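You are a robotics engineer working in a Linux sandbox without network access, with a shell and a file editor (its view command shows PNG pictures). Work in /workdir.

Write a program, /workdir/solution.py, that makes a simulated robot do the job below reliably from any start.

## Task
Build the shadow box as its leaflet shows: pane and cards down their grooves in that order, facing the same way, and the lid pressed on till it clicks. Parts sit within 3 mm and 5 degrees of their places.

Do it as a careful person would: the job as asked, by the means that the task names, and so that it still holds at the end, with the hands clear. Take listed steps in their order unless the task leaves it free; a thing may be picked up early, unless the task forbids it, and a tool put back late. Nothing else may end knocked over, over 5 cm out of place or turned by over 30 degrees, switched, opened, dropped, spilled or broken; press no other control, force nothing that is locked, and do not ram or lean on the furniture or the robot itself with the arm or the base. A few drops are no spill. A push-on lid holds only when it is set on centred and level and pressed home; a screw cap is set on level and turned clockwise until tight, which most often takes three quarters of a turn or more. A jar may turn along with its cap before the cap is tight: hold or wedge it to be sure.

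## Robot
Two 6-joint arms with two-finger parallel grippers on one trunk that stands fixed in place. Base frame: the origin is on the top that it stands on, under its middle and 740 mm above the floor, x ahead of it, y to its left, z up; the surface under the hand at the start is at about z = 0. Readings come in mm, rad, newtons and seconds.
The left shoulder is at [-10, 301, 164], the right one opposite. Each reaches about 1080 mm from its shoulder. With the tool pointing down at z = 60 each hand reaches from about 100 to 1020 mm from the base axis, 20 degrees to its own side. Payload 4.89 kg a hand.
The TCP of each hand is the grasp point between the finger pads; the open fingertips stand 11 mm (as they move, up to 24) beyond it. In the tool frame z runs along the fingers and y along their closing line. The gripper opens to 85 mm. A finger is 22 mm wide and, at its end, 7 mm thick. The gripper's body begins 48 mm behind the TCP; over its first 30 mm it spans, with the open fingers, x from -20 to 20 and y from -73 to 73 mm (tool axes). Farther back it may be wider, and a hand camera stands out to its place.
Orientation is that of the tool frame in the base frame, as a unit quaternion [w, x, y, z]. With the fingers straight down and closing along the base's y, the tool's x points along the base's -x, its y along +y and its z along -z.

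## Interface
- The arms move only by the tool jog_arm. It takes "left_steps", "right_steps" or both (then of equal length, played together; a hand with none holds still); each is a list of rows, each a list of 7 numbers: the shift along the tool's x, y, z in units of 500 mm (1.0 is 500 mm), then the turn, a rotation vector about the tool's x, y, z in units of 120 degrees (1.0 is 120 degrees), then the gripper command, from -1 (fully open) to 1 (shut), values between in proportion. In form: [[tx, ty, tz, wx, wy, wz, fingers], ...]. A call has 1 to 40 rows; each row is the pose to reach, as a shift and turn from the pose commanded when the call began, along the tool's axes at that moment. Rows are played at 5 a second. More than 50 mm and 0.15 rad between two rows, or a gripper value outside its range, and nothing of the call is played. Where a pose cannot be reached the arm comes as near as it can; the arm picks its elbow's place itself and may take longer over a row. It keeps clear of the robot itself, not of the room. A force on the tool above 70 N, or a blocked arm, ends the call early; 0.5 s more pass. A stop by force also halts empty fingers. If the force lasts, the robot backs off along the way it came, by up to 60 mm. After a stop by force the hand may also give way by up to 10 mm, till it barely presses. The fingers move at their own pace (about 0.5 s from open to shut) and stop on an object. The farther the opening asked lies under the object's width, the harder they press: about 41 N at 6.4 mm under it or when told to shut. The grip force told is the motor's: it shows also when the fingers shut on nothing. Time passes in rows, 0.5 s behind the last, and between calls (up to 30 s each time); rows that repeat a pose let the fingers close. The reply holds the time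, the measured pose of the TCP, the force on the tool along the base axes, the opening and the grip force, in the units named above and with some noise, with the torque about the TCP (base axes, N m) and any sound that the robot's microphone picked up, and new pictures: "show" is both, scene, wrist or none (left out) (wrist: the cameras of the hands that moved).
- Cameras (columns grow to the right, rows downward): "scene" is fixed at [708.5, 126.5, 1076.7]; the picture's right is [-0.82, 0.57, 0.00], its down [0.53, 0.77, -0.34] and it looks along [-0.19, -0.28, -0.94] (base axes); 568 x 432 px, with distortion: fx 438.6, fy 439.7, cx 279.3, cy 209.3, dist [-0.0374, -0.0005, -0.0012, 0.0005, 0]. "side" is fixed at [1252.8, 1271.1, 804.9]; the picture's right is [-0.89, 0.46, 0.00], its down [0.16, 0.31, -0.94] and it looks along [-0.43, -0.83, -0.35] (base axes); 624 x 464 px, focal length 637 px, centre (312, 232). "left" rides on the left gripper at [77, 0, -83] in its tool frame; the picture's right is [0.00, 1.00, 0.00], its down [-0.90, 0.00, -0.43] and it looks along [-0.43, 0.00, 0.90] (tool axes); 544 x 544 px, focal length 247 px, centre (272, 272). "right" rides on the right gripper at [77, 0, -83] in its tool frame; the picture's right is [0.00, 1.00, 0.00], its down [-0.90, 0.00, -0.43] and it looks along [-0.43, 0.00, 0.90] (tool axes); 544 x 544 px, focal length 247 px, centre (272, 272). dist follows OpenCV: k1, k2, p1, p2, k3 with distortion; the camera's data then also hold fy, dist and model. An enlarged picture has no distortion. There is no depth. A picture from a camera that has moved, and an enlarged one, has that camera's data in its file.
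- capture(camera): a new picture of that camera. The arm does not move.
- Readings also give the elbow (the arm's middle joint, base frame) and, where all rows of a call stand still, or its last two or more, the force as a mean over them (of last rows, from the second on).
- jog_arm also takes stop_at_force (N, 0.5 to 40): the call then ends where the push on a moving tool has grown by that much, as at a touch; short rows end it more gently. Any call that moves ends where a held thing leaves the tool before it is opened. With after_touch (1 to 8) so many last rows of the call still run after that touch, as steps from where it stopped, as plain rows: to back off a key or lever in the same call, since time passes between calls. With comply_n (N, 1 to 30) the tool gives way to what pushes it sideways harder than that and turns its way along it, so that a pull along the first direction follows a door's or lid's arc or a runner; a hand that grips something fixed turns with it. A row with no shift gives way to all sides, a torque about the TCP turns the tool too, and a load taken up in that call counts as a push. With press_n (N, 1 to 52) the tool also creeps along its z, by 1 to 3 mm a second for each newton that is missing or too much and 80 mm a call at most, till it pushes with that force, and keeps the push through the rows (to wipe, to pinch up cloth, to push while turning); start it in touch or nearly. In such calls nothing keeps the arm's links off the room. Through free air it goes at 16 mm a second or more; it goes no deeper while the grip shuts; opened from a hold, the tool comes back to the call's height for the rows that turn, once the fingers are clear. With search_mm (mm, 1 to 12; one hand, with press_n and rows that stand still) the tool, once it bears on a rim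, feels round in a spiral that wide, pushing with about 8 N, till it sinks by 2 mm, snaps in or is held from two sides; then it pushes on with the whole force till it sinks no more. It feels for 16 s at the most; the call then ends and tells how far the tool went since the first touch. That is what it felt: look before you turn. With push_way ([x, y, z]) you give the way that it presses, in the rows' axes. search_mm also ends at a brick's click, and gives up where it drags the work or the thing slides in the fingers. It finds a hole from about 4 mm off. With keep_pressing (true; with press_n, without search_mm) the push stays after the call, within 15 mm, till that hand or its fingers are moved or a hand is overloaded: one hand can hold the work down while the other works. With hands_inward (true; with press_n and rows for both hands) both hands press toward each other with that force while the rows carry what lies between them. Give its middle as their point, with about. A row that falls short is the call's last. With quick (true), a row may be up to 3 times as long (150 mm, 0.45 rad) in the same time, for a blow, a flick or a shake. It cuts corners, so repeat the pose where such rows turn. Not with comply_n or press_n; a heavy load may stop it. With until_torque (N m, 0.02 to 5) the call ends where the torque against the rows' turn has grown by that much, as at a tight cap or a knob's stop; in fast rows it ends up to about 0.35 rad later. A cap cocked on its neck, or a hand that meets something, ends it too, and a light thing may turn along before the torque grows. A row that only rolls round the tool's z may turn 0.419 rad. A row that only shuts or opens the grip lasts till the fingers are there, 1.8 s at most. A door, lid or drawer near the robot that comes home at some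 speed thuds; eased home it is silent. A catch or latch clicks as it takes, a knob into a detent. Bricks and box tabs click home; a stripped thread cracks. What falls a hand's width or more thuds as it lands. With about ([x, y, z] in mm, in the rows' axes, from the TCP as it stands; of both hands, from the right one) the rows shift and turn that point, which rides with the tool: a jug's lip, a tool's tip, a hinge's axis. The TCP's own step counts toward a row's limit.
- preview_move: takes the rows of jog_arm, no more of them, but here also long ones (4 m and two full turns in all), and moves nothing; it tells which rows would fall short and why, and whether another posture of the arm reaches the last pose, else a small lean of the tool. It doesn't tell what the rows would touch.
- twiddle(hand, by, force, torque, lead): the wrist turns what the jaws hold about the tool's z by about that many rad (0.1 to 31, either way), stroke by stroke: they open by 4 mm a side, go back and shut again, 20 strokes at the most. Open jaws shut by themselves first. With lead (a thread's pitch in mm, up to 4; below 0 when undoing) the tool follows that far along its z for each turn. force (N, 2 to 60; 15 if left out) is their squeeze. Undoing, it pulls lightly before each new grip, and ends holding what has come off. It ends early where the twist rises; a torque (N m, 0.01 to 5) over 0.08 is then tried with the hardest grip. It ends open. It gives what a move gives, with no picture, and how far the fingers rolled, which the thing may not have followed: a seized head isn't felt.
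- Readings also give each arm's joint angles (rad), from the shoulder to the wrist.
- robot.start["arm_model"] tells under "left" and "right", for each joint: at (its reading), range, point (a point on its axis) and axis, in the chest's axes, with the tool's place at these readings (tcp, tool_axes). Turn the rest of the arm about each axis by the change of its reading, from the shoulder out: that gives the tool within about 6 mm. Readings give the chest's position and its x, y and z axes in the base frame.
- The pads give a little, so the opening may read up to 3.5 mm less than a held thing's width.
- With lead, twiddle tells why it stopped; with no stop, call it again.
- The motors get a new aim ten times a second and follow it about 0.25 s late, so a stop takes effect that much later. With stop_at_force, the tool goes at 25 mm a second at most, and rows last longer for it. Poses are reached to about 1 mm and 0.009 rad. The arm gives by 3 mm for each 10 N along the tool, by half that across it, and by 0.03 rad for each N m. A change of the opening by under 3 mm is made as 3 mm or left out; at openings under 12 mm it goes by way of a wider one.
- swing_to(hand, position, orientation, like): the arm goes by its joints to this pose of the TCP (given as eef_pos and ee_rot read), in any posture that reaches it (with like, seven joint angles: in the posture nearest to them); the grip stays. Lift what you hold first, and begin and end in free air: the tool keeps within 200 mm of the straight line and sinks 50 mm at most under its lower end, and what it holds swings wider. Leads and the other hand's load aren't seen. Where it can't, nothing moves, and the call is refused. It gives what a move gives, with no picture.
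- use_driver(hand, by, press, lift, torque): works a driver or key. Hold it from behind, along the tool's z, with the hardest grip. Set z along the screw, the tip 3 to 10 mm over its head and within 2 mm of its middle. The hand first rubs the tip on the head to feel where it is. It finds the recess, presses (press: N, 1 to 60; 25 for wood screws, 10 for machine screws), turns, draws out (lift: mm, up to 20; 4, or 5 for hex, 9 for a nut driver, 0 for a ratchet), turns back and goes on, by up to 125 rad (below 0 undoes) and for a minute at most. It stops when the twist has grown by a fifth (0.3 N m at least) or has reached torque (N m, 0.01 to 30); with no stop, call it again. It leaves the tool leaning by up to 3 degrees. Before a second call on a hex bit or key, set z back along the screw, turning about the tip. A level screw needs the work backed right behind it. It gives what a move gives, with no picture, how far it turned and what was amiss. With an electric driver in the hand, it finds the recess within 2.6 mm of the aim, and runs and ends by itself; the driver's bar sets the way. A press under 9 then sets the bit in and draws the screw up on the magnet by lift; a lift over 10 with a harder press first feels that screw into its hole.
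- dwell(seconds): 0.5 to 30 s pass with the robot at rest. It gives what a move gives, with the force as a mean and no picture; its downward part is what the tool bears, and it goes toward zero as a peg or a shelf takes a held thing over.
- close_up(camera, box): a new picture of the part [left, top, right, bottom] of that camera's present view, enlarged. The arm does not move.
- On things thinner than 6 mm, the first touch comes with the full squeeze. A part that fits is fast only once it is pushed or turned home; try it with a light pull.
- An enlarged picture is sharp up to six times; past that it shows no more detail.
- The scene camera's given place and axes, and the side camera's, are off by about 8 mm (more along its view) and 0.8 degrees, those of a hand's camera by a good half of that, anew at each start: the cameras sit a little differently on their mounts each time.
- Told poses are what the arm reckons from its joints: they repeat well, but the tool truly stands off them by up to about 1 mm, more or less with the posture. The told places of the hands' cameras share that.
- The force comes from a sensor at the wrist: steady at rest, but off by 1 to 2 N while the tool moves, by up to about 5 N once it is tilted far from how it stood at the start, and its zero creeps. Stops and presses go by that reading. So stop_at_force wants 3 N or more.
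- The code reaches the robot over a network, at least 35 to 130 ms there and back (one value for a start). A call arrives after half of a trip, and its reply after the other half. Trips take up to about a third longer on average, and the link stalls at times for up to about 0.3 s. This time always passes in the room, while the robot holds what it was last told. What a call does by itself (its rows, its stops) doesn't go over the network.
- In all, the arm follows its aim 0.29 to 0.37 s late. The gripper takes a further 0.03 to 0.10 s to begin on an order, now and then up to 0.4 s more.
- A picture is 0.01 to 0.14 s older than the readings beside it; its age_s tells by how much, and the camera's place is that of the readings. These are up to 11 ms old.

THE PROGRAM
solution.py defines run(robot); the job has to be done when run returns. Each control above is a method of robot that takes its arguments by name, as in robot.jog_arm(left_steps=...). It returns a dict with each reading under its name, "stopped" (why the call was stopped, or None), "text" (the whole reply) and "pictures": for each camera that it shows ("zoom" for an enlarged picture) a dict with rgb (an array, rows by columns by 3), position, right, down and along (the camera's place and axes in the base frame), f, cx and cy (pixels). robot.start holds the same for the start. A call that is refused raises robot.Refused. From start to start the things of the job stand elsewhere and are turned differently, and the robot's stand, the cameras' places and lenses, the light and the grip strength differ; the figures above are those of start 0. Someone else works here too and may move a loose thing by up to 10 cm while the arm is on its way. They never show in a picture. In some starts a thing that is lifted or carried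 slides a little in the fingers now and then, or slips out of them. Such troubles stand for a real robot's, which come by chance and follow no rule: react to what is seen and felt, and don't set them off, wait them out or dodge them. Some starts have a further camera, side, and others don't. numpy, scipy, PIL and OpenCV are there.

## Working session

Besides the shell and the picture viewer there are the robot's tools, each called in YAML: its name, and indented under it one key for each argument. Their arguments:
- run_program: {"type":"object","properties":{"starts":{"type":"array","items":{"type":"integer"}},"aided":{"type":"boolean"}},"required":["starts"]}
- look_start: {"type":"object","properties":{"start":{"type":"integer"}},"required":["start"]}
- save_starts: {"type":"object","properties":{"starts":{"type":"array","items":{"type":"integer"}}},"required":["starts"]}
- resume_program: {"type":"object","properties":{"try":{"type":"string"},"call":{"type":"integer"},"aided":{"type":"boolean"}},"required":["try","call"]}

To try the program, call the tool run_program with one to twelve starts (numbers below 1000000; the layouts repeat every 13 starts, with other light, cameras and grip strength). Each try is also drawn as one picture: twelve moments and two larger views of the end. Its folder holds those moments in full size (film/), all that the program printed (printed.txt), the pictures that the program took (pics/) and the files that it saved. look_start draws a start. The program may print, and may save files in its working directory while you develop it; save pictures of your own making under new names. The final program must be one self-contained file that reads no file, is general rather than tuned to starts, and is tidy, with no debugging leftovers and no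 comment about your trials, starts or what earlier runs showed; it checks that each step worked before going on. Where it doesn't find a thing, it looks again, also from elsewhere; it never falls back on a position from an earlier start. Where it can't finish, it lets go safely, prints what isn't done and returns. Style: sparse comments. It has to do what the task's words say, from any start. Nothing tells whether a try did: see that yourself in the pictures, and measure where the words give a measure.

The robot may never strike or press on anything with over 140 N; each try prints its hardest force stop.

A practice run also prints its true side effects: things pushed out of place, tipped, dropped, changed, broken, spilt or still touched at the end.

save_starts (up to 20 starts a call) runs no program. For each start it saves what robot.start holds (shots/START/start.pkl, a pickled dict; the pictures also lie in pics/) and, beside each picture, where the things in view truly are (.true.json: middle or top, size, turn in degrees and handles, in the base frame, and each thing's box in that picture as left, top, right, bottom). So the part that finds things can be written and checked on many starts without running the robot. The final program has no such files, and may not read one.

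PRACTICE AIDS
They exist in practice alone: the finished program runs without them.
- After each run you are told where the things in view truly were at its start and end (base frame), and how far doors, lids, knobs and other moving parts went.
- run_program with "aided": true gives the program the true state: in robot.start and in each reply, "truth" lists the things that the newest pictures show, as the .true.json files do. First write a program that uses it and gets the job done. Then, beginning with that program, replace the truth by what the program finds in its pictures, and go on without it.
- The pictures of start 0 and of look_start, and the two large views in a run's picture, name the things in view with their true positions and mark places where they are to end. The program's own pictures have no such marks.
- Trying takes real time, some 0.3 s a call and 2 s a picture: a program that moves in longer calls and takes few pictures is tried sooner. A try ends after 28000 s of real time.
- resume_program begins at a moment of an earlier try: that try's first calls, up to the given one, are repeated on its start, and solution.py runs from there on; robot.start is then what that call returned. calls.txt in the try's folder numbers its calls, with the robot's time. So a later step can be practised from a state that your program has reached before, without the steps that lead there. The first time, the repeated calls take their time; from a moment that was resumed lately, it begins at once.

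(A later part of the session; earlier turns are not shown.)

```bash
cd /workdir && cat src/d_job.py
```

```text
# ---------------------------------------------------------------- the job

# Camera places: for the whole board x, y to the hand's side, z and lean; round a point x, y, z, yaw and lean.
SURVEYS = [(210, 0, 480, -20), (380, 120, 480, -5), (300, -100, 420, -15)]
VIEWPOINTS = [(40, -110, 370, 90, 0), (40, 110, 370, -90, 0), (-130, 0, 400, 0, -10), (110, 0, 370, 0, 15),
              (0, 0, 400, 0, 0), (-170, 60, 400, 0, -20), (-170, -60, 400, 0, -20)]
MEETINGS = [(480, 0, 270), (540, 0, 300), (490, 100, 310), (490, -100, 310), (560, 0, 380)]
SAFE_Z = 330.0
ATTEMPTS = 6


class Job:
    def __init__(self, robot):
        self.robot = robot
        self.hands = [Hand(robot, side) for side in ("left", "right")]
        self.hand = self.leaflet = self.frame = self.lid = None
        self.views, self.stands, self.groove = [], {}, 0

    def other(self, hand):
        return self.hands[hand is self.hands[0]]

    def park(self, hand):
        hand.go(Pose([240, 270 * hand.outward, 640], attitude(0)), step=48)

    def use(self, hand):
        """Gives the room over the board to one hand."""
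        if hand is not self.hand:
            self.park(self.other(hand))
            self.hand = hand

    def travel(self, goal, hand=None):
        """To a pose above everything on the board, clear of the leaflet."""
        hand = hand or self.hand
        high = max(hand.aim.p[2], goal.p[2], SAFE_Z)
        hub = Pose([420, 0.5 * (hand.aim.p[1] + goal.p[1]), high], attitude(0))
        ways = [goal], [hub, goal]
        hand.go(*max(ways, key=lambda way: min(hand.room([hand.aim, *way], self.leaflet), 10)), step=45)

    # ------------------------------------------------------------ looking

    def find_leaflet(self):
        views = [hand.view(self.robot.start["pictures"][hand.side]) for hand in self.hands]
        for _ in range(3):
            sheet, sure = find_sheet(views)
            if sure > 0.45:
                self.leaflet = cKDTree(sheet(SHEET_BODY))
                return
            for hand in self.hands:
                hand.go(hand.aim.raised(40) @ Pose([0, 0, 0], turn("y", 15)))
            views = [hand.look() for hand in self.hands]
        raise Trouble("the leaflet was not found")

    def survey(self, x, aside, z, lean):
        middle = self.frame.p[1] if self.frame else 0
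        own = self.hand.outward
        y = own * max(own * middle + aside, -40)
        self.travel(self.hand.eye_at(np.array([x, y, z]), attitude(0, lean)))
        self.views = [self.hand.look(box([330, middle + dy - 110, BOARD_Z], [620, middle + dy + 110, RIM_Z]))
                      for dy in (-220, 0, 220)]

    def locate(self, shape, z, yaws):
        """Roughly where a thing stands on the board, or None."""
        for place in [None] * bool(self.views) + SURVEYS:
            if place:
                self.survey(*place)
            pose, sure = shape.find(self.views, Pose.flat(480, 0, z, 0), (200, 440, yaws), 4)
            if sure > 0.25:
                return Pose.flat(*pose.p[:2], z, pose.yaw)
        return None

    def find_frame(self):
        self.views = []
        frame = self.locate(FRAME, RIM_Z, 45)
        if frame is None:
            raise Trouble("the frame was not found")
        self.frame = frame

    def calibrate(self):
        """Measures on the frame's rim how the hands' cameras truly sit, till both see it in the same place."""
        hands, seen = sorted(self.hands, key=lambda hand: hand.outward * self.frame.p[1]), {}
        for attempt in range(8):
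            hand, views = hands[attempt % 2], []
            self.use(hand)
            for yaw, lean, height, aside in ((90, 0, 165, 25), (90, 25, 220, 0), (-90, 0, 220, 15), (-90, 25, 170, 0)):
                eye = self.frame.raised(height + 12 * (attempt // 2)).p + aside * attitude(yaw)[:, 0]
                self.travel(hand.eye_at(eye, attitude(yaw, lean)))
                views.append(hand.look(self.frame(RIM), 36))
            mount, frame, sure = fit_mount(views, self.frame, hand.mount)
            if sure < 0.72:
                self.find_frame()
                continue
            hand.mount, self.frame, seen[hand] = mount, frame, frame.p[:2]
            if len(seen) == 2 and np.linalg.norm(np.subtract(*seen.values())) < 2.5:
                return
        raise Trouble("the frame could not be measured")

    def prepare(self):
        self.find_leaflet()
        self.use(self.hands[0])
        self.find_frame()
        self.calibrate()
        self.views = []
        self.stands = {colour: self.locate(CARDS[colour], BOARD_Z + CARD_H, 8) for colour in ORDER}
        self.lid = self.locate(LID, BOARD_Z + LID_H, 90)

    def see_frame(self, spot, load=None):
        """Measures the frame with the tool at a spot in its axes; load, in the tool's axes, blocks the view."""
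        hand = self.hand
        for _ in range(4):
            self.travel(self.frame @ spot)
            for points, spans, step in ((self.frame(RIM), (12, 12, 5), 1.5), (None, (130, 130, 45), 4)):
                view = hand.look(points, 28)
                if load is not None:
                    view.cover(hand.pose(load))
                frame, sure = FRAME.find([view], self.frame, spans, step)
                if sure > (0.5 if step < 2 else 0.35):
                    moved = np.linalg.norm(frame(RIM) - self.frame(RIM), axis=1).max()
                    self.frame = frame
                    if moved < 6 and step < 2:
                        return view
                    break
            else:
                self.find_frame()
        raise Trouble("the frame could not be measured")

    def see_stand(self, colour, views):
        """Measures a card in its holder. Returns whether the pictures show it there."""
        card, sure = CARDS[colour].find(views, self.stands[colour], (18, 18, 5), 1.5)
        if sure > 0.45:
            self.stands[colour] = Pose.flat(*card([0, 0, -85])[:2], BOARD_Z + CARD_H, card.yaw)
        return sure > 0.45

    def circle(self, point, size):
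        """Pictures of the place round a point, from three sides."""
        hand, views = self.hand, []
        hand.aperture = 85
        corners = box([*point[:2] - size, 0], [*point[:2] + size, max(CARD_H, point[2] + 70)])
        for x, y, z, yaw, lean in VIEWPOINTS:
            pose = hand.eye_at(np.array([point[0] + x, point[1] + y, z]), attitude(yaw, lean))
            if len(views) < 3 and hand.room([pose], self.leaflet) > 10:
                self.travel(pose)
                views.append(hand.look(corners, 0))
        return views

    def search(self, shape, places):
        """Looks round each place, then all over the board, for a thing in any pose. Returns it and its pictures."""
        middle = shape.spots.mean(0)
        for x, y in [place[:2] for place in places] + list(product((400, 560), (0, -280, 280))):
            place = np.array([x, y, BOARD_Z])
            self.use(self.hands[int(y < 0)])
            views = self.circle(place, 160)
            pose, sure = shape.hunt(views, *landings(shape, place, 200, self.frame)) if views else (None, 0)
            views = self.circle(pose(middle), 90) if sure > 0.2 else []
            if views:
                pose, sure = surest([shape.settle(views, pose, LOOSE), shape.hunt(views, *guesses(pose, middle, 6, 6))])
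                if sure > 0.35:
                    return pose, views
        raise DeadEnd("a dropped piece was not found")

    def clutter(self, *more):
        """The points of all that stands on the board."""
        parts = [*more, self.leaflet.data, self.frame(FRAME_BODY)]
        parts += [stand(HOLDER_BODY) for stand in self.stands.values() if stand]
        parts += [self.seat(groove).raised(-SUNK)(CARD_BODY) for groove in range(self.groove)]
        parts += [self.stands[colour](CARD_BODY) for colour in ORDER[self.groove + 1:] if self.stands[colour]]
        return cKDTree(np.concatenate(parts + ([self.lid(LID_BODY)] if self.lid else [])))

    # ------------------------------------------------------------ taking

    def choose(self, holds, path):
        """Takes the hand and the hold that leave most room along the path of a thing."""
        def worth(option):
            hand, (held, cost) = option
            room = hand.room([pose @ held.inverse() for pose in path], self.leaflet)
            swing = abs(heading(hand.aim) - heading(path[0] @ held.inverse()))
            return min(room, 30) + room / 200 + 2 * (hand is self.hand) - swing / 180 - cost

        hand, (held, _) = max(product(self.hands, holds), key=worth)
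        self.use(hand)
        return hand, held

    def grip(self, hand, thing, held):
        """Comes in along the thing's z and shuts on it. Returns the hold as it turned out."""
        grasp = thing @ held.inverse()
        hand.go(thing.advanced(38) @ held.inverse())
        hand.go(grasp, stop_at_force=5)
        hand.settle(grasp)
        hand.shut()
        return hand.pose.inverse() @ thing

    def seat(self, groove):
        """Where a card's top edge is when it is flush with the rim over its groove."""
        return self.frame @ Pose.flat((groove - 3) * GROOVE_PITCH, 0, 0, 0)

    def way_in(self):
        seat = self.seat(self.groove)
        return [seat.raised(145), seat.raised(30)]

    def pick_card(self):
        """Takes the card out of its holder. Returns the hold."""
        colour = ORDER[self.groove]
        card = self.stands[colour]
        over = card.shifted([-55, 0, 150])
        hand, held = self.choose(CARD_HOLDS, [self.way_in()[0], over, card, card.raised(150), *self.way_in()])
        hand.aperture = 30
        self.travel(over @ held.inverse())
        if not self.see_stand(colour, [hand.look(card(box([-8, -80, -CARD_H], [8, 80, 0])))]):
            raise Trouble("it does not stand in its holder")
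        held = self.grip(hand, self.stands[colour], held)
        hand.go(hand.aim.raised(152))
        return held

    def fetch_card(self, places):
        """Finds the card however it lies and gets it by its top edge. Returns the hold."""
        colour = ORDER[self.groove]
        card, views = self.search(CARDS[colour], places)
        card = right_way_round(views, colour, card)
        for other in ORDER[self.groove + 1:]:
            if self.stands[other] and np.linalg.norm(self.stands[other].p - card([0, 0, -CARD_H / 2])) < 150:
                self.see_stand(other, views)
        things = self.clutter(card(CARD_BODY))
        for aperture, hand, (held, _) in product((30, 12), (self.hand, self.other(self.hand)),
                                                 CARD_HOLDS + top_holds(16)):
            path = [card.advanced(height) @ held.inverse() for height in (38, 25, 12, 0)]
            way = [path[0].raised(200), path[0], path[-1], path[-1].raised(200)]
            if (card.R[2, 2] > 0 and path[0].tilt < 58 and clearance(placed(gripper(aperture), *path), things) > 1
                    and hand.room(way, things) > 5
                    and hand.room([pose @ held.inverse() for pose in self.way_in()], self.leaflet) > 5):
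                self.use(hand)
                hand.aperture = aperture
                self.travel(Pose([*path[0].p[:2], SAFE_Z], path[0].R))
                held = self.grip(hand, card, held)
                hand.rise(SAFE_Z)
                return held
        return self.hand_over(self.scoop(card, things))

    def scoop(self, card, things):
        """Takes a card by a short side. Returns the hold, which is only rough."""
        balls, others, options = gripper(SCOOP_APERTURE), self.clutter(), []
        for cost, held, path in scoops(card):
            swept = placed(balls, *path)
            gap = clearance(swept, things)
            if gap > 0.3:
                options.append((cost - 1.5 * min(gap, 2.5) - min(clearance(swept, others), 5), held, path))
        for (_, held, path), hand in product(sorted(options, key=lambda option: option[0]), self.hands):
            high = Pose([*path[0].p[:2], SAFE_Z], path[0].R)
            if hand.room([high, path[0], path[-1]], things) > 5 and self.plan_meeting(hand, held):
                self.use(hand)
                hand.aperture = SCOOP_APERTURE
                self.travel(high)
                hand.go(path[0])
                hand.go(path[-2], stop_at_force=5)
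                hand.settle(path[-2])
                hand.creep(path[-1], 1.5, 4)
                hand.shut()
                hand.go(hand.aim.raised(100), step=8)
                hand.rise(SAFE_Z)
                hand.check_hold()
                return held
        raise DeadEnd("the fingers can't get at a dropped piece where it lies")

    def plan_meeting(self, giver, held):
        """Where the card can pass to the other hand, and that hand's hold; None if nowhere."""
        taker, options = self.other(giver), []
        for (hold, cost), middle in product(CARD_HOLDS, MEETINGS):
            card = meeting(giver, held, hold, middle)
            giving, taking = card @ held.inverse(), [*lookouts(card, hold), card @ hold.inverse()]
            own = np.r_[placed(gripper(30), giving), giver.links(giving)[0]]
            gap = min(apart(own, np.r_[placed(gripper(30), pose), taker.links(pose)[0]]) for pose in taking)
            room = min(gap, giver.room([giving], self.leaflet),
                       taker.room(taking + [pose @ hold.inverse() for pose in self.way_in()], self.leaflet))
            if room > 8:
                options.append((cost + middle[2] / 5 - min(room, 30), card, hold))
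        return min(options, key=lambda option: option[0])[1:] if options else None

    def hand_over(self, held):
        """The other hand measures the card and takes it by its top edge. Returns that hold."""
        giver, taker, colour = self.hand, self.other(self.hand), ORDER[self.groove]
        taker.aperture = 30
        for _ in range(3):
            plan = self.plan_meeting(giver, held)
            if plan is None:
                break
            expected, hold = plan
            self.travel(expected @ held.inverse())
            views = []
            for pose in lookouts(expected, hold):
                self.travel(pose, taker)
                views.append(taker.look(expected(box([0, -90, -CARD_H - 20], [0, 90, 20]))))
                views[-1].cover(giver.pose(box([-12, -10, -15], [12, 10, TIP])))
                views[-1].cover(giver.pose(box([-20, -45, -70], [20, 45, -12])))
            card, sure = CARDS[colour].hunt(views, *guesses(expected, held.inverse()([0, 0, TIP]), 3, (12, 3, 3)))
            if sure < 0.35:
                break
            held = giver.pose.inverse() @ card
            if np.linalg.norm(card(box(*CARD_BOX)) - expected(box(*CARD_BOX)), axis=1).max() < 20:
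                hold = self.grip(taker, card, hold)
                taker.source = (self.stands[colour] or self.seat(self.groove)) @ hold.inverse()
                giver.fingers(30)
                giver.go(giver.aim.advanced(-90))
                self.use(taker)
                return hold
            self.park(taker)
        raise Trouble("it could not be passed to the other hand")

    def pick_lid(self, places):
        """Takes the lid by its knob. Returns the hold."""
        lid, self.lid = self.lid or self.search(LID, places)[0], None
        if abs(wrap(lid.yaw - self.frame.yaw)) > 90:
            lid = lid @ Pose.flat(0, 0, 0, 180)
        things, path = self.clutter(), [lid.advanced(height) for height in (60, 40, 20, 0)]
        holds = [(held, cost) for held, cost in LID_HOLDS
                 if clearance(placed(gripper(42), *(pose @ held.inverse() for pose in path)), things) > 3]
        if lid.tilt > 50 or not holds:
            raise DeadEnd("the lid lies with its knob out of reach")
        hand, held = self.choose(holds, [self.frame.raised(130), lid.raised(150), lid, lid.raised(160),
                                         self.frame.raised(50), self.frame])
        hand.aperture = 42
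        self.travel(lid.raised(150) @ held.inverse())
        for height in (150, 60) if lid.tilt < 3 and lid.p[2] < BOARD_Z + LID_H + 4 else ():
            hand.go(lid.raised(height) @ held.inverse())
            lid, sure = LID.find([hand.look(lid(RIM), 25)], lid, (24, 24, 8), 3)
            if sure < 0.4:
                raise Trouble("it does not lie where it was seen")
            lid = Pose.flat(*lid.p[:2], BOARD_Z + LID_H, lid.yaw)
        held = self.grip(hand, lid, held)
        if abs(hand.read("opening") - KNOB_D) > 4:
            raise Trouble("the fingers missed its knob")
        hand.rise(210)
        return held

    # ------------------------------------------------------------ putting

    def put_card(self, held):
        hand = self.hand
        for aside in (0, 2, -2, 4, -4):
            over = self.frame.inverse() @ self.seat(self.groove).raised(CARD_H) @ held.inverse().shifted([0, aside, 0])
            self.see_frame(over.raised(45), held(box([-2.5, -73, -CARD_H - 10], [2.5, 73, 0])))
            over = self.frame @ over
            if not hand.move(over.raised(14), stop_at_force=4):
                hand.settle(over.raised(14), held([0, 0, -CARD_H]))
                if not hand.creep(over.raised(-14), 1.2, 4):
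                    break
            hand.check_hold()
            hand.go(over.raised(45))
        else:
            raise Trouble("it does not go into its groove")
        lowest = hand.aim(box([-11, 0, TIP], [11, 0, TIP]))[:, 2].min()
        hand.move(hand.aim.raised(self.frame.p[2] + 2 - lowest), stop_at_force=10)
        hand.fingers(14)
        hand.go(hand.aim.raised(40))

    def seated(self, least):
        """Whether the card shows in its groove and a fingertip finds nothing standing out over it."""
        hand, held = self.choose(CARD_HOLDS, self.way_in())
        hand.aperture, known = 30, self.frame
        try:
            view = self.see_frame(held.inverse().raised(145))
        except Trouble:
            self.frame = known
            return False
        seat = self.seat(self.groove)
        if shows_in_groove(view, ORDER[self.groove], seat) < least:
            return False
        hand.aperture = 0
        tips = held.inverse()([0, 0, TIP])
        touch = seat @ held.inverse().raised(6 - tips[2])
        hand.go(touch.raised(100))
        blocked = hand.move(touch, stop_at_force=4)
        hand.rise(260)
        return not blocked

    def put_lid(self, held):
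        hand = self.hand
        over = held.inverse().raised(LID_T)
        self.see_frame(over.shifted([130, 0, 110]), held(box([-37, -81, -LID_H], [37, 81, 0])))
        over = self.frame @ over
        hand.go(over.raised(45))
        hand.go(over.raised(14), stop_at_force=6)
        hand.settle(over.raised(14))
        hand.heard = ""
        hand.creep(over.raised(-4), 1.5, 6)
        for force in (25, 38, 50):
            hand.check_hold()
            hand.play([hand.aim] * 10, press_n=force, push_way=(-hand.aim.R[2]).tolist())
            if "snap" in hand.heard:
                break
        else:
            raise Trouble("it did not click")
        hand.aim = hand.pose
        hand.fingers(50)
        hand.move(hand.aim.raised(40))
        hand.aim = hand.pose
        hand.go(hand.aim.raised(80))

    def lid_is_on(self):
        seat = self.frame.raised(LID_T)
        lid, sure = LID.find([self.hand.look(self.frame(RIM), 20)], seat, (12, 12, 4), 1.5)
        return sure > 0.3 and abs(lid.p[2] - seat.p[2]) < 3

    def clear(self):
        """Lays back what is still held and parks both hands."""
        for hand in self.hands:
            hand.fingers(hand.aperture, 2)
        for hand in sorted(self.hands, key=lambda hand: hand.holding):
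            hand.aim = hand.pose
            if hand.holding:
                hand.rise(SAFE_Z)
                self.travel(Pose([*hand.source.p[:2], SAFE_Z], hand.source.R), hand)
                hand.move(hand.source, stop_at_force=5)
            hand.fingers(hand.aperture or min(hand.read("opening") + 14, 85))
            hand.move(hand.aim.advanced(-40))
            hand.rise(SAFE_Z)
            self.park(hand)

    def whereabouts(self, home):
        """The places to search for a part that was lost on the way from its home."""
        last = self.hand.pose.p
        return [(last + home.p) / 2, home.p, self.frame.p] if home else [last, self.frame.p]

    def fit_card(self, groove):
        self.groove, stand = groove, self.stands[ORDER[groove]]
        places, over_frame = [] if stand else self.whereabouts(None), False
        for _ in range(ATTEMPTS):
            try:
                if over_frame and self.seated(0.35):
                    return
                self.put_card(self.fetch_card(places) if places else self.pick_card())
                if self.seated(0.2):
                    return
                raise Trouble("it is not down in its groove")
            except Trouble as trouble:
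                print(f"{ORDER[groove]}: {trouble}")
                places = self.whereabouts(stand)
                over_frame = np.linalg.norm((self.hand.pose.p - self.frame.p)[:2]) < 100
                self.clear()
        raise DeadEnd(f"the {ORDER[groove]} piece could not be fitted")

    def fit_lid(self):
        self.groove, home = len(ORDER), self.lid
        places = self.whereabouts(home)
        for _ in range(ATTEMPTS):
            try:
                self.put_lid(self.pick_lid(places))
            except Trouble as trouble:
                print(f"lid: {trouble}")
                places = self.whereabouts(home)
                self.clear()
            else:
                if self.lid_is_on():
                    return
                raise DeadEnd("the lid clicked but does not show level on the frame")
        raise DeadEnd("the lid could not be fitted")


def run(robot):
    job, left = Job(robot), [*ORDER, "lid"]
    try:
        job.prepare()
        for groove, colour in enumerate(ORDER):
            job.fit_card(groove)
            left.remove(colour)
        job.fit_lid()
        left.remove("lid")
    except (Trouble, DeadEnd, robot.Refused) as trouble:
        print(f"Not done: {', '.join(left)}. Stopped because {trouble}.")
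    try:
        job.clear()
    except (Trouble, robot.Refused) as trouble:
        print(f"The hands could not be parked: {trouble}.")
```

```bash
cd /workdir && cat w/harness.py && cat mk.py && cat w/t56.py && cat w/t60.py && cat w/lu.sh
```

```text
# ---- practice harness
import pickle as _pk, sys as _sys, os as _os, re as _re, builtins as _bi, resource as _res
np.set_printoptions(precision=1,suppress=True,linewidth=200)
_m=_re.search(r'start(\d+)',_os.getcwd()); SEED=int(_m.group(1)) if _m else 0
_rng=np.random.default_rng(SEED)
CFG=dict(drops={},fast=False,last=None,offs={},first=0,yaws=None)
#CFG#
_out=open('log.txt','w',buffering=1)
def _p(*a): _bi.print(*a,file=_out)
def print(*a): _p('PRINT',*a); _bi.print(*(str(x)[:110] for x in a))
class _Log:
    def __init__(s, robot):
        st=dict(robot.start)
        if CFG['first']:
            st['pictures']={c:robot.capture(camera=c)['pictures'][c] for c in('left','right')}
            if 'arm_model' not in st: st['arm_model']=_pk.load(open('/workdir/runs/014_start129/log.pkl','rb'))['arm_model']
        s._r=robot; s.start=st; s.Refused=robot.Refused; s.truth={}; s.n=0; s._t(robot.start); s.drop=None; s.f=open('log.pkl','wb'); _pk.dump(st,s.f)
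    def _t(s,r):
        t=r.get('truth') or []
        for o in (t['things'] if isinstance(t,dict) else t):
            old=s.truth.get(o['name']); s.truth[o['name']]=o
            if not old or np.linalg.norm(np.subtract(old['centre'],o['centre']))<=2.5: continue
            if _part[0] not in o['name'] or CFG['first']: _p('   [moved]',s.n,o['name'],old['centre'],o['centre'],o['yaw'],o['tilt'])
    def __getattr__(s,name):
        f=getattr(s._r,name)
        def call(**k):
            key=next((x for x in k if x.endswith('_steps')),None); cut=False
            if name=='jog_arm' and s.drop is not None and k[key][0][6]>0.99 and max(abs(v) for v in k[key][-1][:3])>0.04:
                rows=k[key]
                if s.drop<len(rows):
                    rows=[r[:6]+[0.66 if _part[0]!='lid' else 0.1] if i>=s.drop else r for i,r in enumerate(rows)][:s.drop+3]; k[key]=rows+[rows[-1]]*3; cut=True; s.drop=None
                else: s.drop-=len(rows)
            r=f(**k); s.n+=1
            if cut:
                r=f(**{key:[[0]*6+[1]]*4},show='none'); s.n+=1; r['stopped']='let go by the harness'
            s._t(r); keep={**r,'pictures':{c:{**p,'rgb':cv2.imencode('.png',np.asarray(p['rgb']))[1].tobytes()} for c,p in (r.get('pictures') or {}).items()}}
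            _pk.dump((name,k,keep),s.f); s.f.flush()
            if r.get('stopped'):
                side=key[:-6] if key else k.get('hand')
                _p('   [stop]',s.n,r['stopped'][:90],r.get(side+'_eef_pos'),r.get(side+'_wrist_force'),r.get(side+'_wrist_torque'))
            if r.get('heard'): _p('   [heard]',s.n,r['heard'])
            return r
        return call
    def tag(s,t): _pk.dump(('tag',t,None),s.f)
_R=[None]; _part=['-']; _fast=[False]
def _truth(key):
    return next((o for n,o in _R[0].truth.items() if key in n),None)
def _wrap(cls,name,after=None,before=None):
    f=getattr(cls,name)
    def g(self,*a,**k):
        if before: before(self,*a,**k)
        r=f(self,*a,**k)
        if after: after(self,r,*a,**k)
        return r
    setattr(cls,name,g)
def _key(sh): return 'box frame' if sh is FRAME else 'box lid' if sh is LID else sh.colour
def _mid(sh): return [0,0,-60 if sh is FRAME else 4.5 if sh is LID else -50]
def _true_pose(sh):
    t=_truth(_key(sh)); return Pose.flat(*np.subtract(t['centre'],_mid(sh)),wrap(t['yaw']-90,180))
class _Dummy:
    def cover(s,*a): pass
_look=Hand.look
def _hlook(h,*a,**k):
    who=_sys._getframe(1).f_code.co_name
    if _fast[0] and who not in('calibrate','circle','hand_over','seated','survey','<listcomp>'): return _Dummy()
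    _R[0].tag(('mount',h.side,h.mount.copy())); _R[0].tag(who+' '+_part[0]); return _look(h,*a,**k)
Hand.look=_hlook
def _report(who,sh,pose,sure):
    t=_truth(_key(sh)); extra=''
    if t: extra=f"err {pose(_mid(sh))-t['centre']} {wrap(pose.yaw-t['yaw']+90,180):.1f} tilt {t['tilt']}"
    _p(f'  {_R[0].n} {who} {_key(sh)} {pose.p} {pose.yaw:.1f} sure {sure:.2f} {extra}')
_find=Shape.find
def _sfind(sh,views,*a,**k):
    if isinstance(views[0],_Dummy): return _true_pose(sh),0.8
    r=_find(sh,views,*a,**k); who=_sys._getframe(1).f_code.co_name
    if who not in('fit_mount','<genexpr>'): _report(who,sh,*r)
    return r
Shape.find=_sfind
_wrap(Shape,'hunt',lambda sh,r,*a:_report('hunt',sh,*r))
_sig=shows_in_groove
def shows_in_groove(view,colour,seat):
    if isinstance(view,_Dummy): return float(abs(_truth(colour)['centre'][2]-73)<3 and np.linalg.norm((seat.p-_truth(colour)['centre'])[:2])<4)
    r=_sig(view,colour,seat); _p('  strip',round(r,2)); return r
_rwr=right_way_round
def right_way_round(*a):
    r=_rwr(*a); _p('  lies n',r.R[:,0].round(2).tolist(),'up',r.R[:,2].round(2).tolist(),'corners',r(box(*CARD_BOX))[[0,1,5,4],2].round()); return r
_wrap(Job,'choose',lambda j,r,*a:_p('  chose',r[0].side,round(heading(r[1].inverse())),r[1].inverse().p,'room',round(r[0].room([p@r[1].inverse() for p in a[1]],j.leaflet))))
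def _held(h,held,label):
    t=_truth(_part[0] if _part[0]!='lid' else 'box lid')
    if t: _p(' ',_R[0].n,label,h.side,'off',t['centre']-(h.pose@held)([0,0,-50 if _part[0]!='lid' else 4.5]),'tilt',t['tilt'],'tip',held.inverse()([0,0,24]),'tool z',h.pose.R[:,2].round(2).tolist(),'grip',h.read('finger_force'),h.read('opening'))
_wrap(Job,'grip',lambda j,r,h,*a:_held(h,r,'grip'))
_wrap(Job,'scoop',lambda j,r,*a:_held(j.hand,r,'scooped'))
_wrap(Hand,'shut',lambda h,r:_p('  shut',_R[0].n,h.side,h.pose.p,h.pose.R[:,2].round(2).tolist(),'F',h.read('wrist_force'),'open',h.read('opening')) if h.pose.tilt>22 else 0)
_sc=Job.scoop
def _scoop(j,card,things):
    _R[0].tag(('state',dict(card=(card.p,card.R),frame=(j.frame.p,j.frame.R),lid=j.lid and (j.lid.p,j.lid.R),stands={c:s and (s.p,s.R) for c,s in j.stands.items()},groove=j.groove,leaflet=j.leaflet.data),None))
    return _sc(j,card,things)
Job.scoop=_scoop
_pc=Job.put_card
def _put(j,held):
    off=CFG['offs'].pop(j.groove,None)
    if off is not None: _p('  offset',off); held=held@Pose(off[:3],turn('x',off[3]))
    return _pc(j,held)
Job.put_card=_put
class _Done(Exception): pass
_pk_card=Job.pick_card
def _pick(j):
    way=CFG.get('topple',{}).pop(j.groove,None)
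    if way is None: return _pk_card(j)
    h0=Hand.go
    def go(h,*g,**k):
        if _sys._getframe(1).f_code.co_name=='pick_card': g=(h.aim.raised(24),)
        return h0(h,*g,**k)
    Hand.go=go
    try: held=_pk_card(j)
    finally: Hand.go=h0
    h=j.hand; s=j.stands[ORDER[j.groove]]; u=_rng.uniform
    foot=s.shifted([np.sign(way)*u(-6,-3),u(-5,5),-100+17.5]); card=foot@Pose([0,0,0],turn('z',u(-3,3))@turn('y',12*np.sign(way)))@Pose([0,0,100],np.eye(3))
    _p('  topple',way); h.go(card@held.inverse()); h.fingers(24); h.go((card.advanced(45))@held.inverse(),step=10); _fast[0]=False
    raise Trouble('toppled by the harness')
Job.pick_card=_pick
_fit_card=Job.fit_card
_loc=Job.locate
Job.locate=lambda j,sh,*a: None if sh.colour in ORDER[:CFG['first']] else _loc(j,sh,*a)
def _fc(j,g):
    if g<CFG['first']: return
    if g==CFG['first'] and CFG.get('stand'):
        j.stands[ORDER[g]]=Pose.flat(*CFG['stand'],109,0); _pick=j.pick_card
        def _once():
            j.pick_card=_pick; raise Trouble('harness')
        j.pick_card=_once
    _part[0]=ORDER[g]; _p('==',ORDER[g],_R[0].n,_res.getrusage(0).ru_maxrss//1024,'MB'); _R[0].drop=CFG['drops'].get(g); _fast[0]=CFG['fast'] and g not in CFG.get('topple',{}) and g not in CFG['drops'] and g not in CFG['offs']
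    if g in CFG['drops']: _p('  drop at row',_R[0].drop)
    try: _fit_card(j,g)
    finally:
        t=_truth(ORDER[g]); f=_truth('box frame')
        if t: _p('  end',np.subtract(t['centre'],f['centre']),t['yaw'],t['tilt'])
    if g==CFG['last']: raise _Done
Job.fit_card=_fc
def _bl(j): _part[0]='lid'; _fast[0]=False; _R[0].drop=CFG['drops'].get(7); _p('== lid',_R[0].n)
_wrap(Job,'fit_lid',None,_bl)
def _bc(j): _fast[0]=False
_wrap(Job,'clear',None,_bc)
_fm=fit_mount
def fit_mount(views,frame,mount):
    r=_fm(views,frame,mount); d=r[0]-mount; _p('  mount',d[:3],np.degrees(d[3:]),r[1].p,round(r[1].yaw,2),round(r[2],2)); return r
def _creep(h,*a,**k):
    L=_sys._getframe(2)
    if L.f_code.co_name.startswith('put'): _held(h,L.f_locals['held'],'slide')
_wrap(Hand,'creep',before=_creep)
_run=run
def run(robot):
    r=_R[0]=_Log(robot)
    try: _run(r)
    except _Done: pass
    finally: _p('END',r.n,_res.getrusage(0).ru_maxrss//1024,'MB')
import sys,ast,glob
src=''.join(open(f).read() for f in [f'/workdir/src/{n}.py' for n in ('a_base','b_fit','b_find','c_hand','c_plan','d_job')])
if sys.argv[1:]!=['final']: src+=open('/workdir/w/harness.py').read().replace('#CFG#',' '.join(sys.argv[1:]))
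ast.parse(src); open('/workdir/solution.py','w').write(src); print(len(src.splitlines()),'lines')
"""planner coverage on synthetic toppled poses"""
from dev import *
import pickle,json,glob,os,dev
class Stop(Exception): pass
def layout(s):
    st=pickle.load(open(f'shots/{s}/start.pkl','rb')); T={}
    for f in glob.glob(f'shots/{s}/pics/*.true.json'):
        t=json.load(open(f)); t=t['things'] if isinstance(t,dict) else t
        for o in t: T[o['name']]=o
    g=lambda k:[o for n,o in T.items() if k in n][0]
    class R: start=st
    j=Job(R); fn=f'w/leaf{s}.npy'
    if not os.path.exists(fn): j.find_leaflet(); np.save(fn,j.leaflet.data)
    j.leaflet=cKDTree(np.load(fn))
    j.frame=Pose.flat(*g('box frame')['centre'][:2],130,0); j.lid=Pose.flat(*g('box lid')['centre'][:2],21,g('box lid')['yaw']-90)
    j.stands={c:Pose.flat(*g(c)['centre'][:2],109,0) for c in ORDER}; j.hand=j.hands[0]
    return j
def toppled(j,name,way):
    """pose after landing on its blocks and toppling along way"""
    s=j.stands[name]; g=ORDER.index(name); foot=np.array([s.p[0]-way*1.5,s.p[1],26.0])
    near=sorted((way*(o.p[0]-s.p[0]),c) for c,o in j.stands.items() if c!=name and abs(o.p[1]-s.p[1])<30 and 0<way*(o.p[0]-s.p[0])<108)
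    if near and ORDER.index(near[0][1])>g:
        d=near[0][0]+0.5; kind='lean' if d<95 else 'flat+'
        a=np.degrees(np.arcsin(min(d/100,1)))
        if d>=100: foot[0]-=way*(100-d+1); foot[0]=s.p[0]+way*(near[0][0]-102)
    elif near: a=90; kind='flat'; foot[0]-=way*8
    else: a=100.3; kind='slope'; foot[2]=28
    R=turn('y',way*a); return kind,Pose(foot+100*R[:,2],R)
def plan(j,name,card):
    j.groove=ORDER.index(name); out={}
    j.search=lambda *a:(card,None); j.see_stand=lambda *a:0; dev.right_way_round=lambda v,c,k:k
    def use(h): j.hand=h
    j.use=use
    def trav(goal,hand=None):
        L=sys._getframe(1); who=L.f_code.co_name; L=L.f_locals
        if who=='fetch_card': out['t']=f"direct {j.hand.side} {L['aperture']} tilt {goal.tilt:.0f}"
        else:
            held=L['held']; tip=held.inverse()([0,0,24]); g=L['path'][-1]; P=L['path']
            dense=[a.toward(b,s) for a,b in zip(P,P[1:]) for s in np.linspace(0,1,12)]+[P[0].raised(h) for h in range(0,120,6)]
            gap=clearance(placed(gripper(SCOOP_APERTURE),*dense),L['things']); other=clearance(placed(gripper(SCOOP_APERTURE),*dense),j.clutter())
            out['t']=f"scoop {j.hand.side:5s} tip {tip[1]:.0f},{tip[2]:.0f} slant {held.tilt if held.R[2,2]<0 else 180-held.tilt:.0f} miss {np.degrees(np.arcsin(g.R[:,2]@card.R[:,0])):.0f} tilt {g.tilt:.0f} z {g.R[:,2]} gap {gap:.1f} others {other:.1f}"
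        raise Stop
    j.travel=trav
    try: j.fetch_card([])
    except Stop: return out['t']
    except (Trouble,DeadEnd) as e: return 'NONE'
if __name__=='__main__':
    kinds=sys.argv[1].split(',') if len(sys.argv)>1 else None; bad=0; n=0
    for s in (map(int,sys.argv[2].split(',')) if len(sys.argv)>2 else range(13)):
        j=layout(s); L=j.leaflet.data; print('##',s,'leaflet y',round(L[:,1].mean()),'x',round(L[:,0].mean()),'frame y',j.frame.p[1])
        for name in ORDER:
            for way in (1,-1):
                kind,card=toppled(j,name,way)
                if kinds and kinds!=['all'] and kind not in kinds: continue
                t0=time.process_time(); r=plan(j,name,card); bad+=r=='NONE'; n+=1
                print(f'  {name:6s} {way:2d} {kind:5s} {r} {time.process_time()-t0:.1f}s')
    print(bad,'of',n)
from dev import *
def fk(st,side,q):
    m=st['arm_model'][side]; P=np.array(m['point'],float); A=np.array(m['axis'],float); tcp=np.array(m['tcp'],float); pts=np.r_[P,[tcp]]
    for i in range(7):
        if np.linalg.norm(A[i])<0.5: continue
        R=Rotation.from_rotvec(A[i]/np.linalg.norm(A[i])*(q[i]-m['at'][i])).as_matrix()
        pts[i+1:]=(pts[i+1:]-pts[i])@R.T+pts[i]; A[i+1:]=A[i+1:]@R.T
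    return pts+st['chest position'],A
def calls(run):
    st,log=load('runs/'+run); c=0
    for n,k,r in log:
        if n=='tag': continue
        c+=1+(r.get('stopped')=='let go by the harness'); yield st,c,n,k,r
if __name__=='__main__':
  run,a,b=sys.argv[1],int(sys.argv[2]),int(sys.argv[3])
  for st,c,n,k,r in calls(run):
    if a<=c<=b and n=='jog_arm':
        side=[x for x in k if x.endswith('_steps')][0][:-6]
        class R: start=st
        h=Hand(R,side); h.reply=r; q=r[side+'_joint angles']; pts,A=fk(st,side,q); L,sp=h.links(h.pose)
        print(c,side,len(k[side+'_steps']),h.pose.p,'z',h.pose.R[:,2],'hd',round(heading(h.pose)),'q',np.array(q),'spare',round(sp),(r['stopped'] or '')[:70])
        if len(sys.argv)>4:
            print('    fk',pts[3:].round().tolist()); print('    model elbow',L[36,:3].round(),'w1',L[47,:3].round(),'knuckle',L[59,:3].round(),'wrist',L[71,:3].round()); print(r['text'][:600] if sys.argv[4]=='t' else '')
#!/bin/bash
# log without routine lines
for r in "$@"; do echo "#### $r"; sed -n '/^==/,$p' runs/$r/log.txt | grep -v 'chose\|see_frame.*sure 0.[6-9]\|strip\|slide\|see_stand.*sure 0.[5-9]\|grip .*off' | cut -c1-${W:-200} | sed -n "${R:-1,70}p"; done
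```

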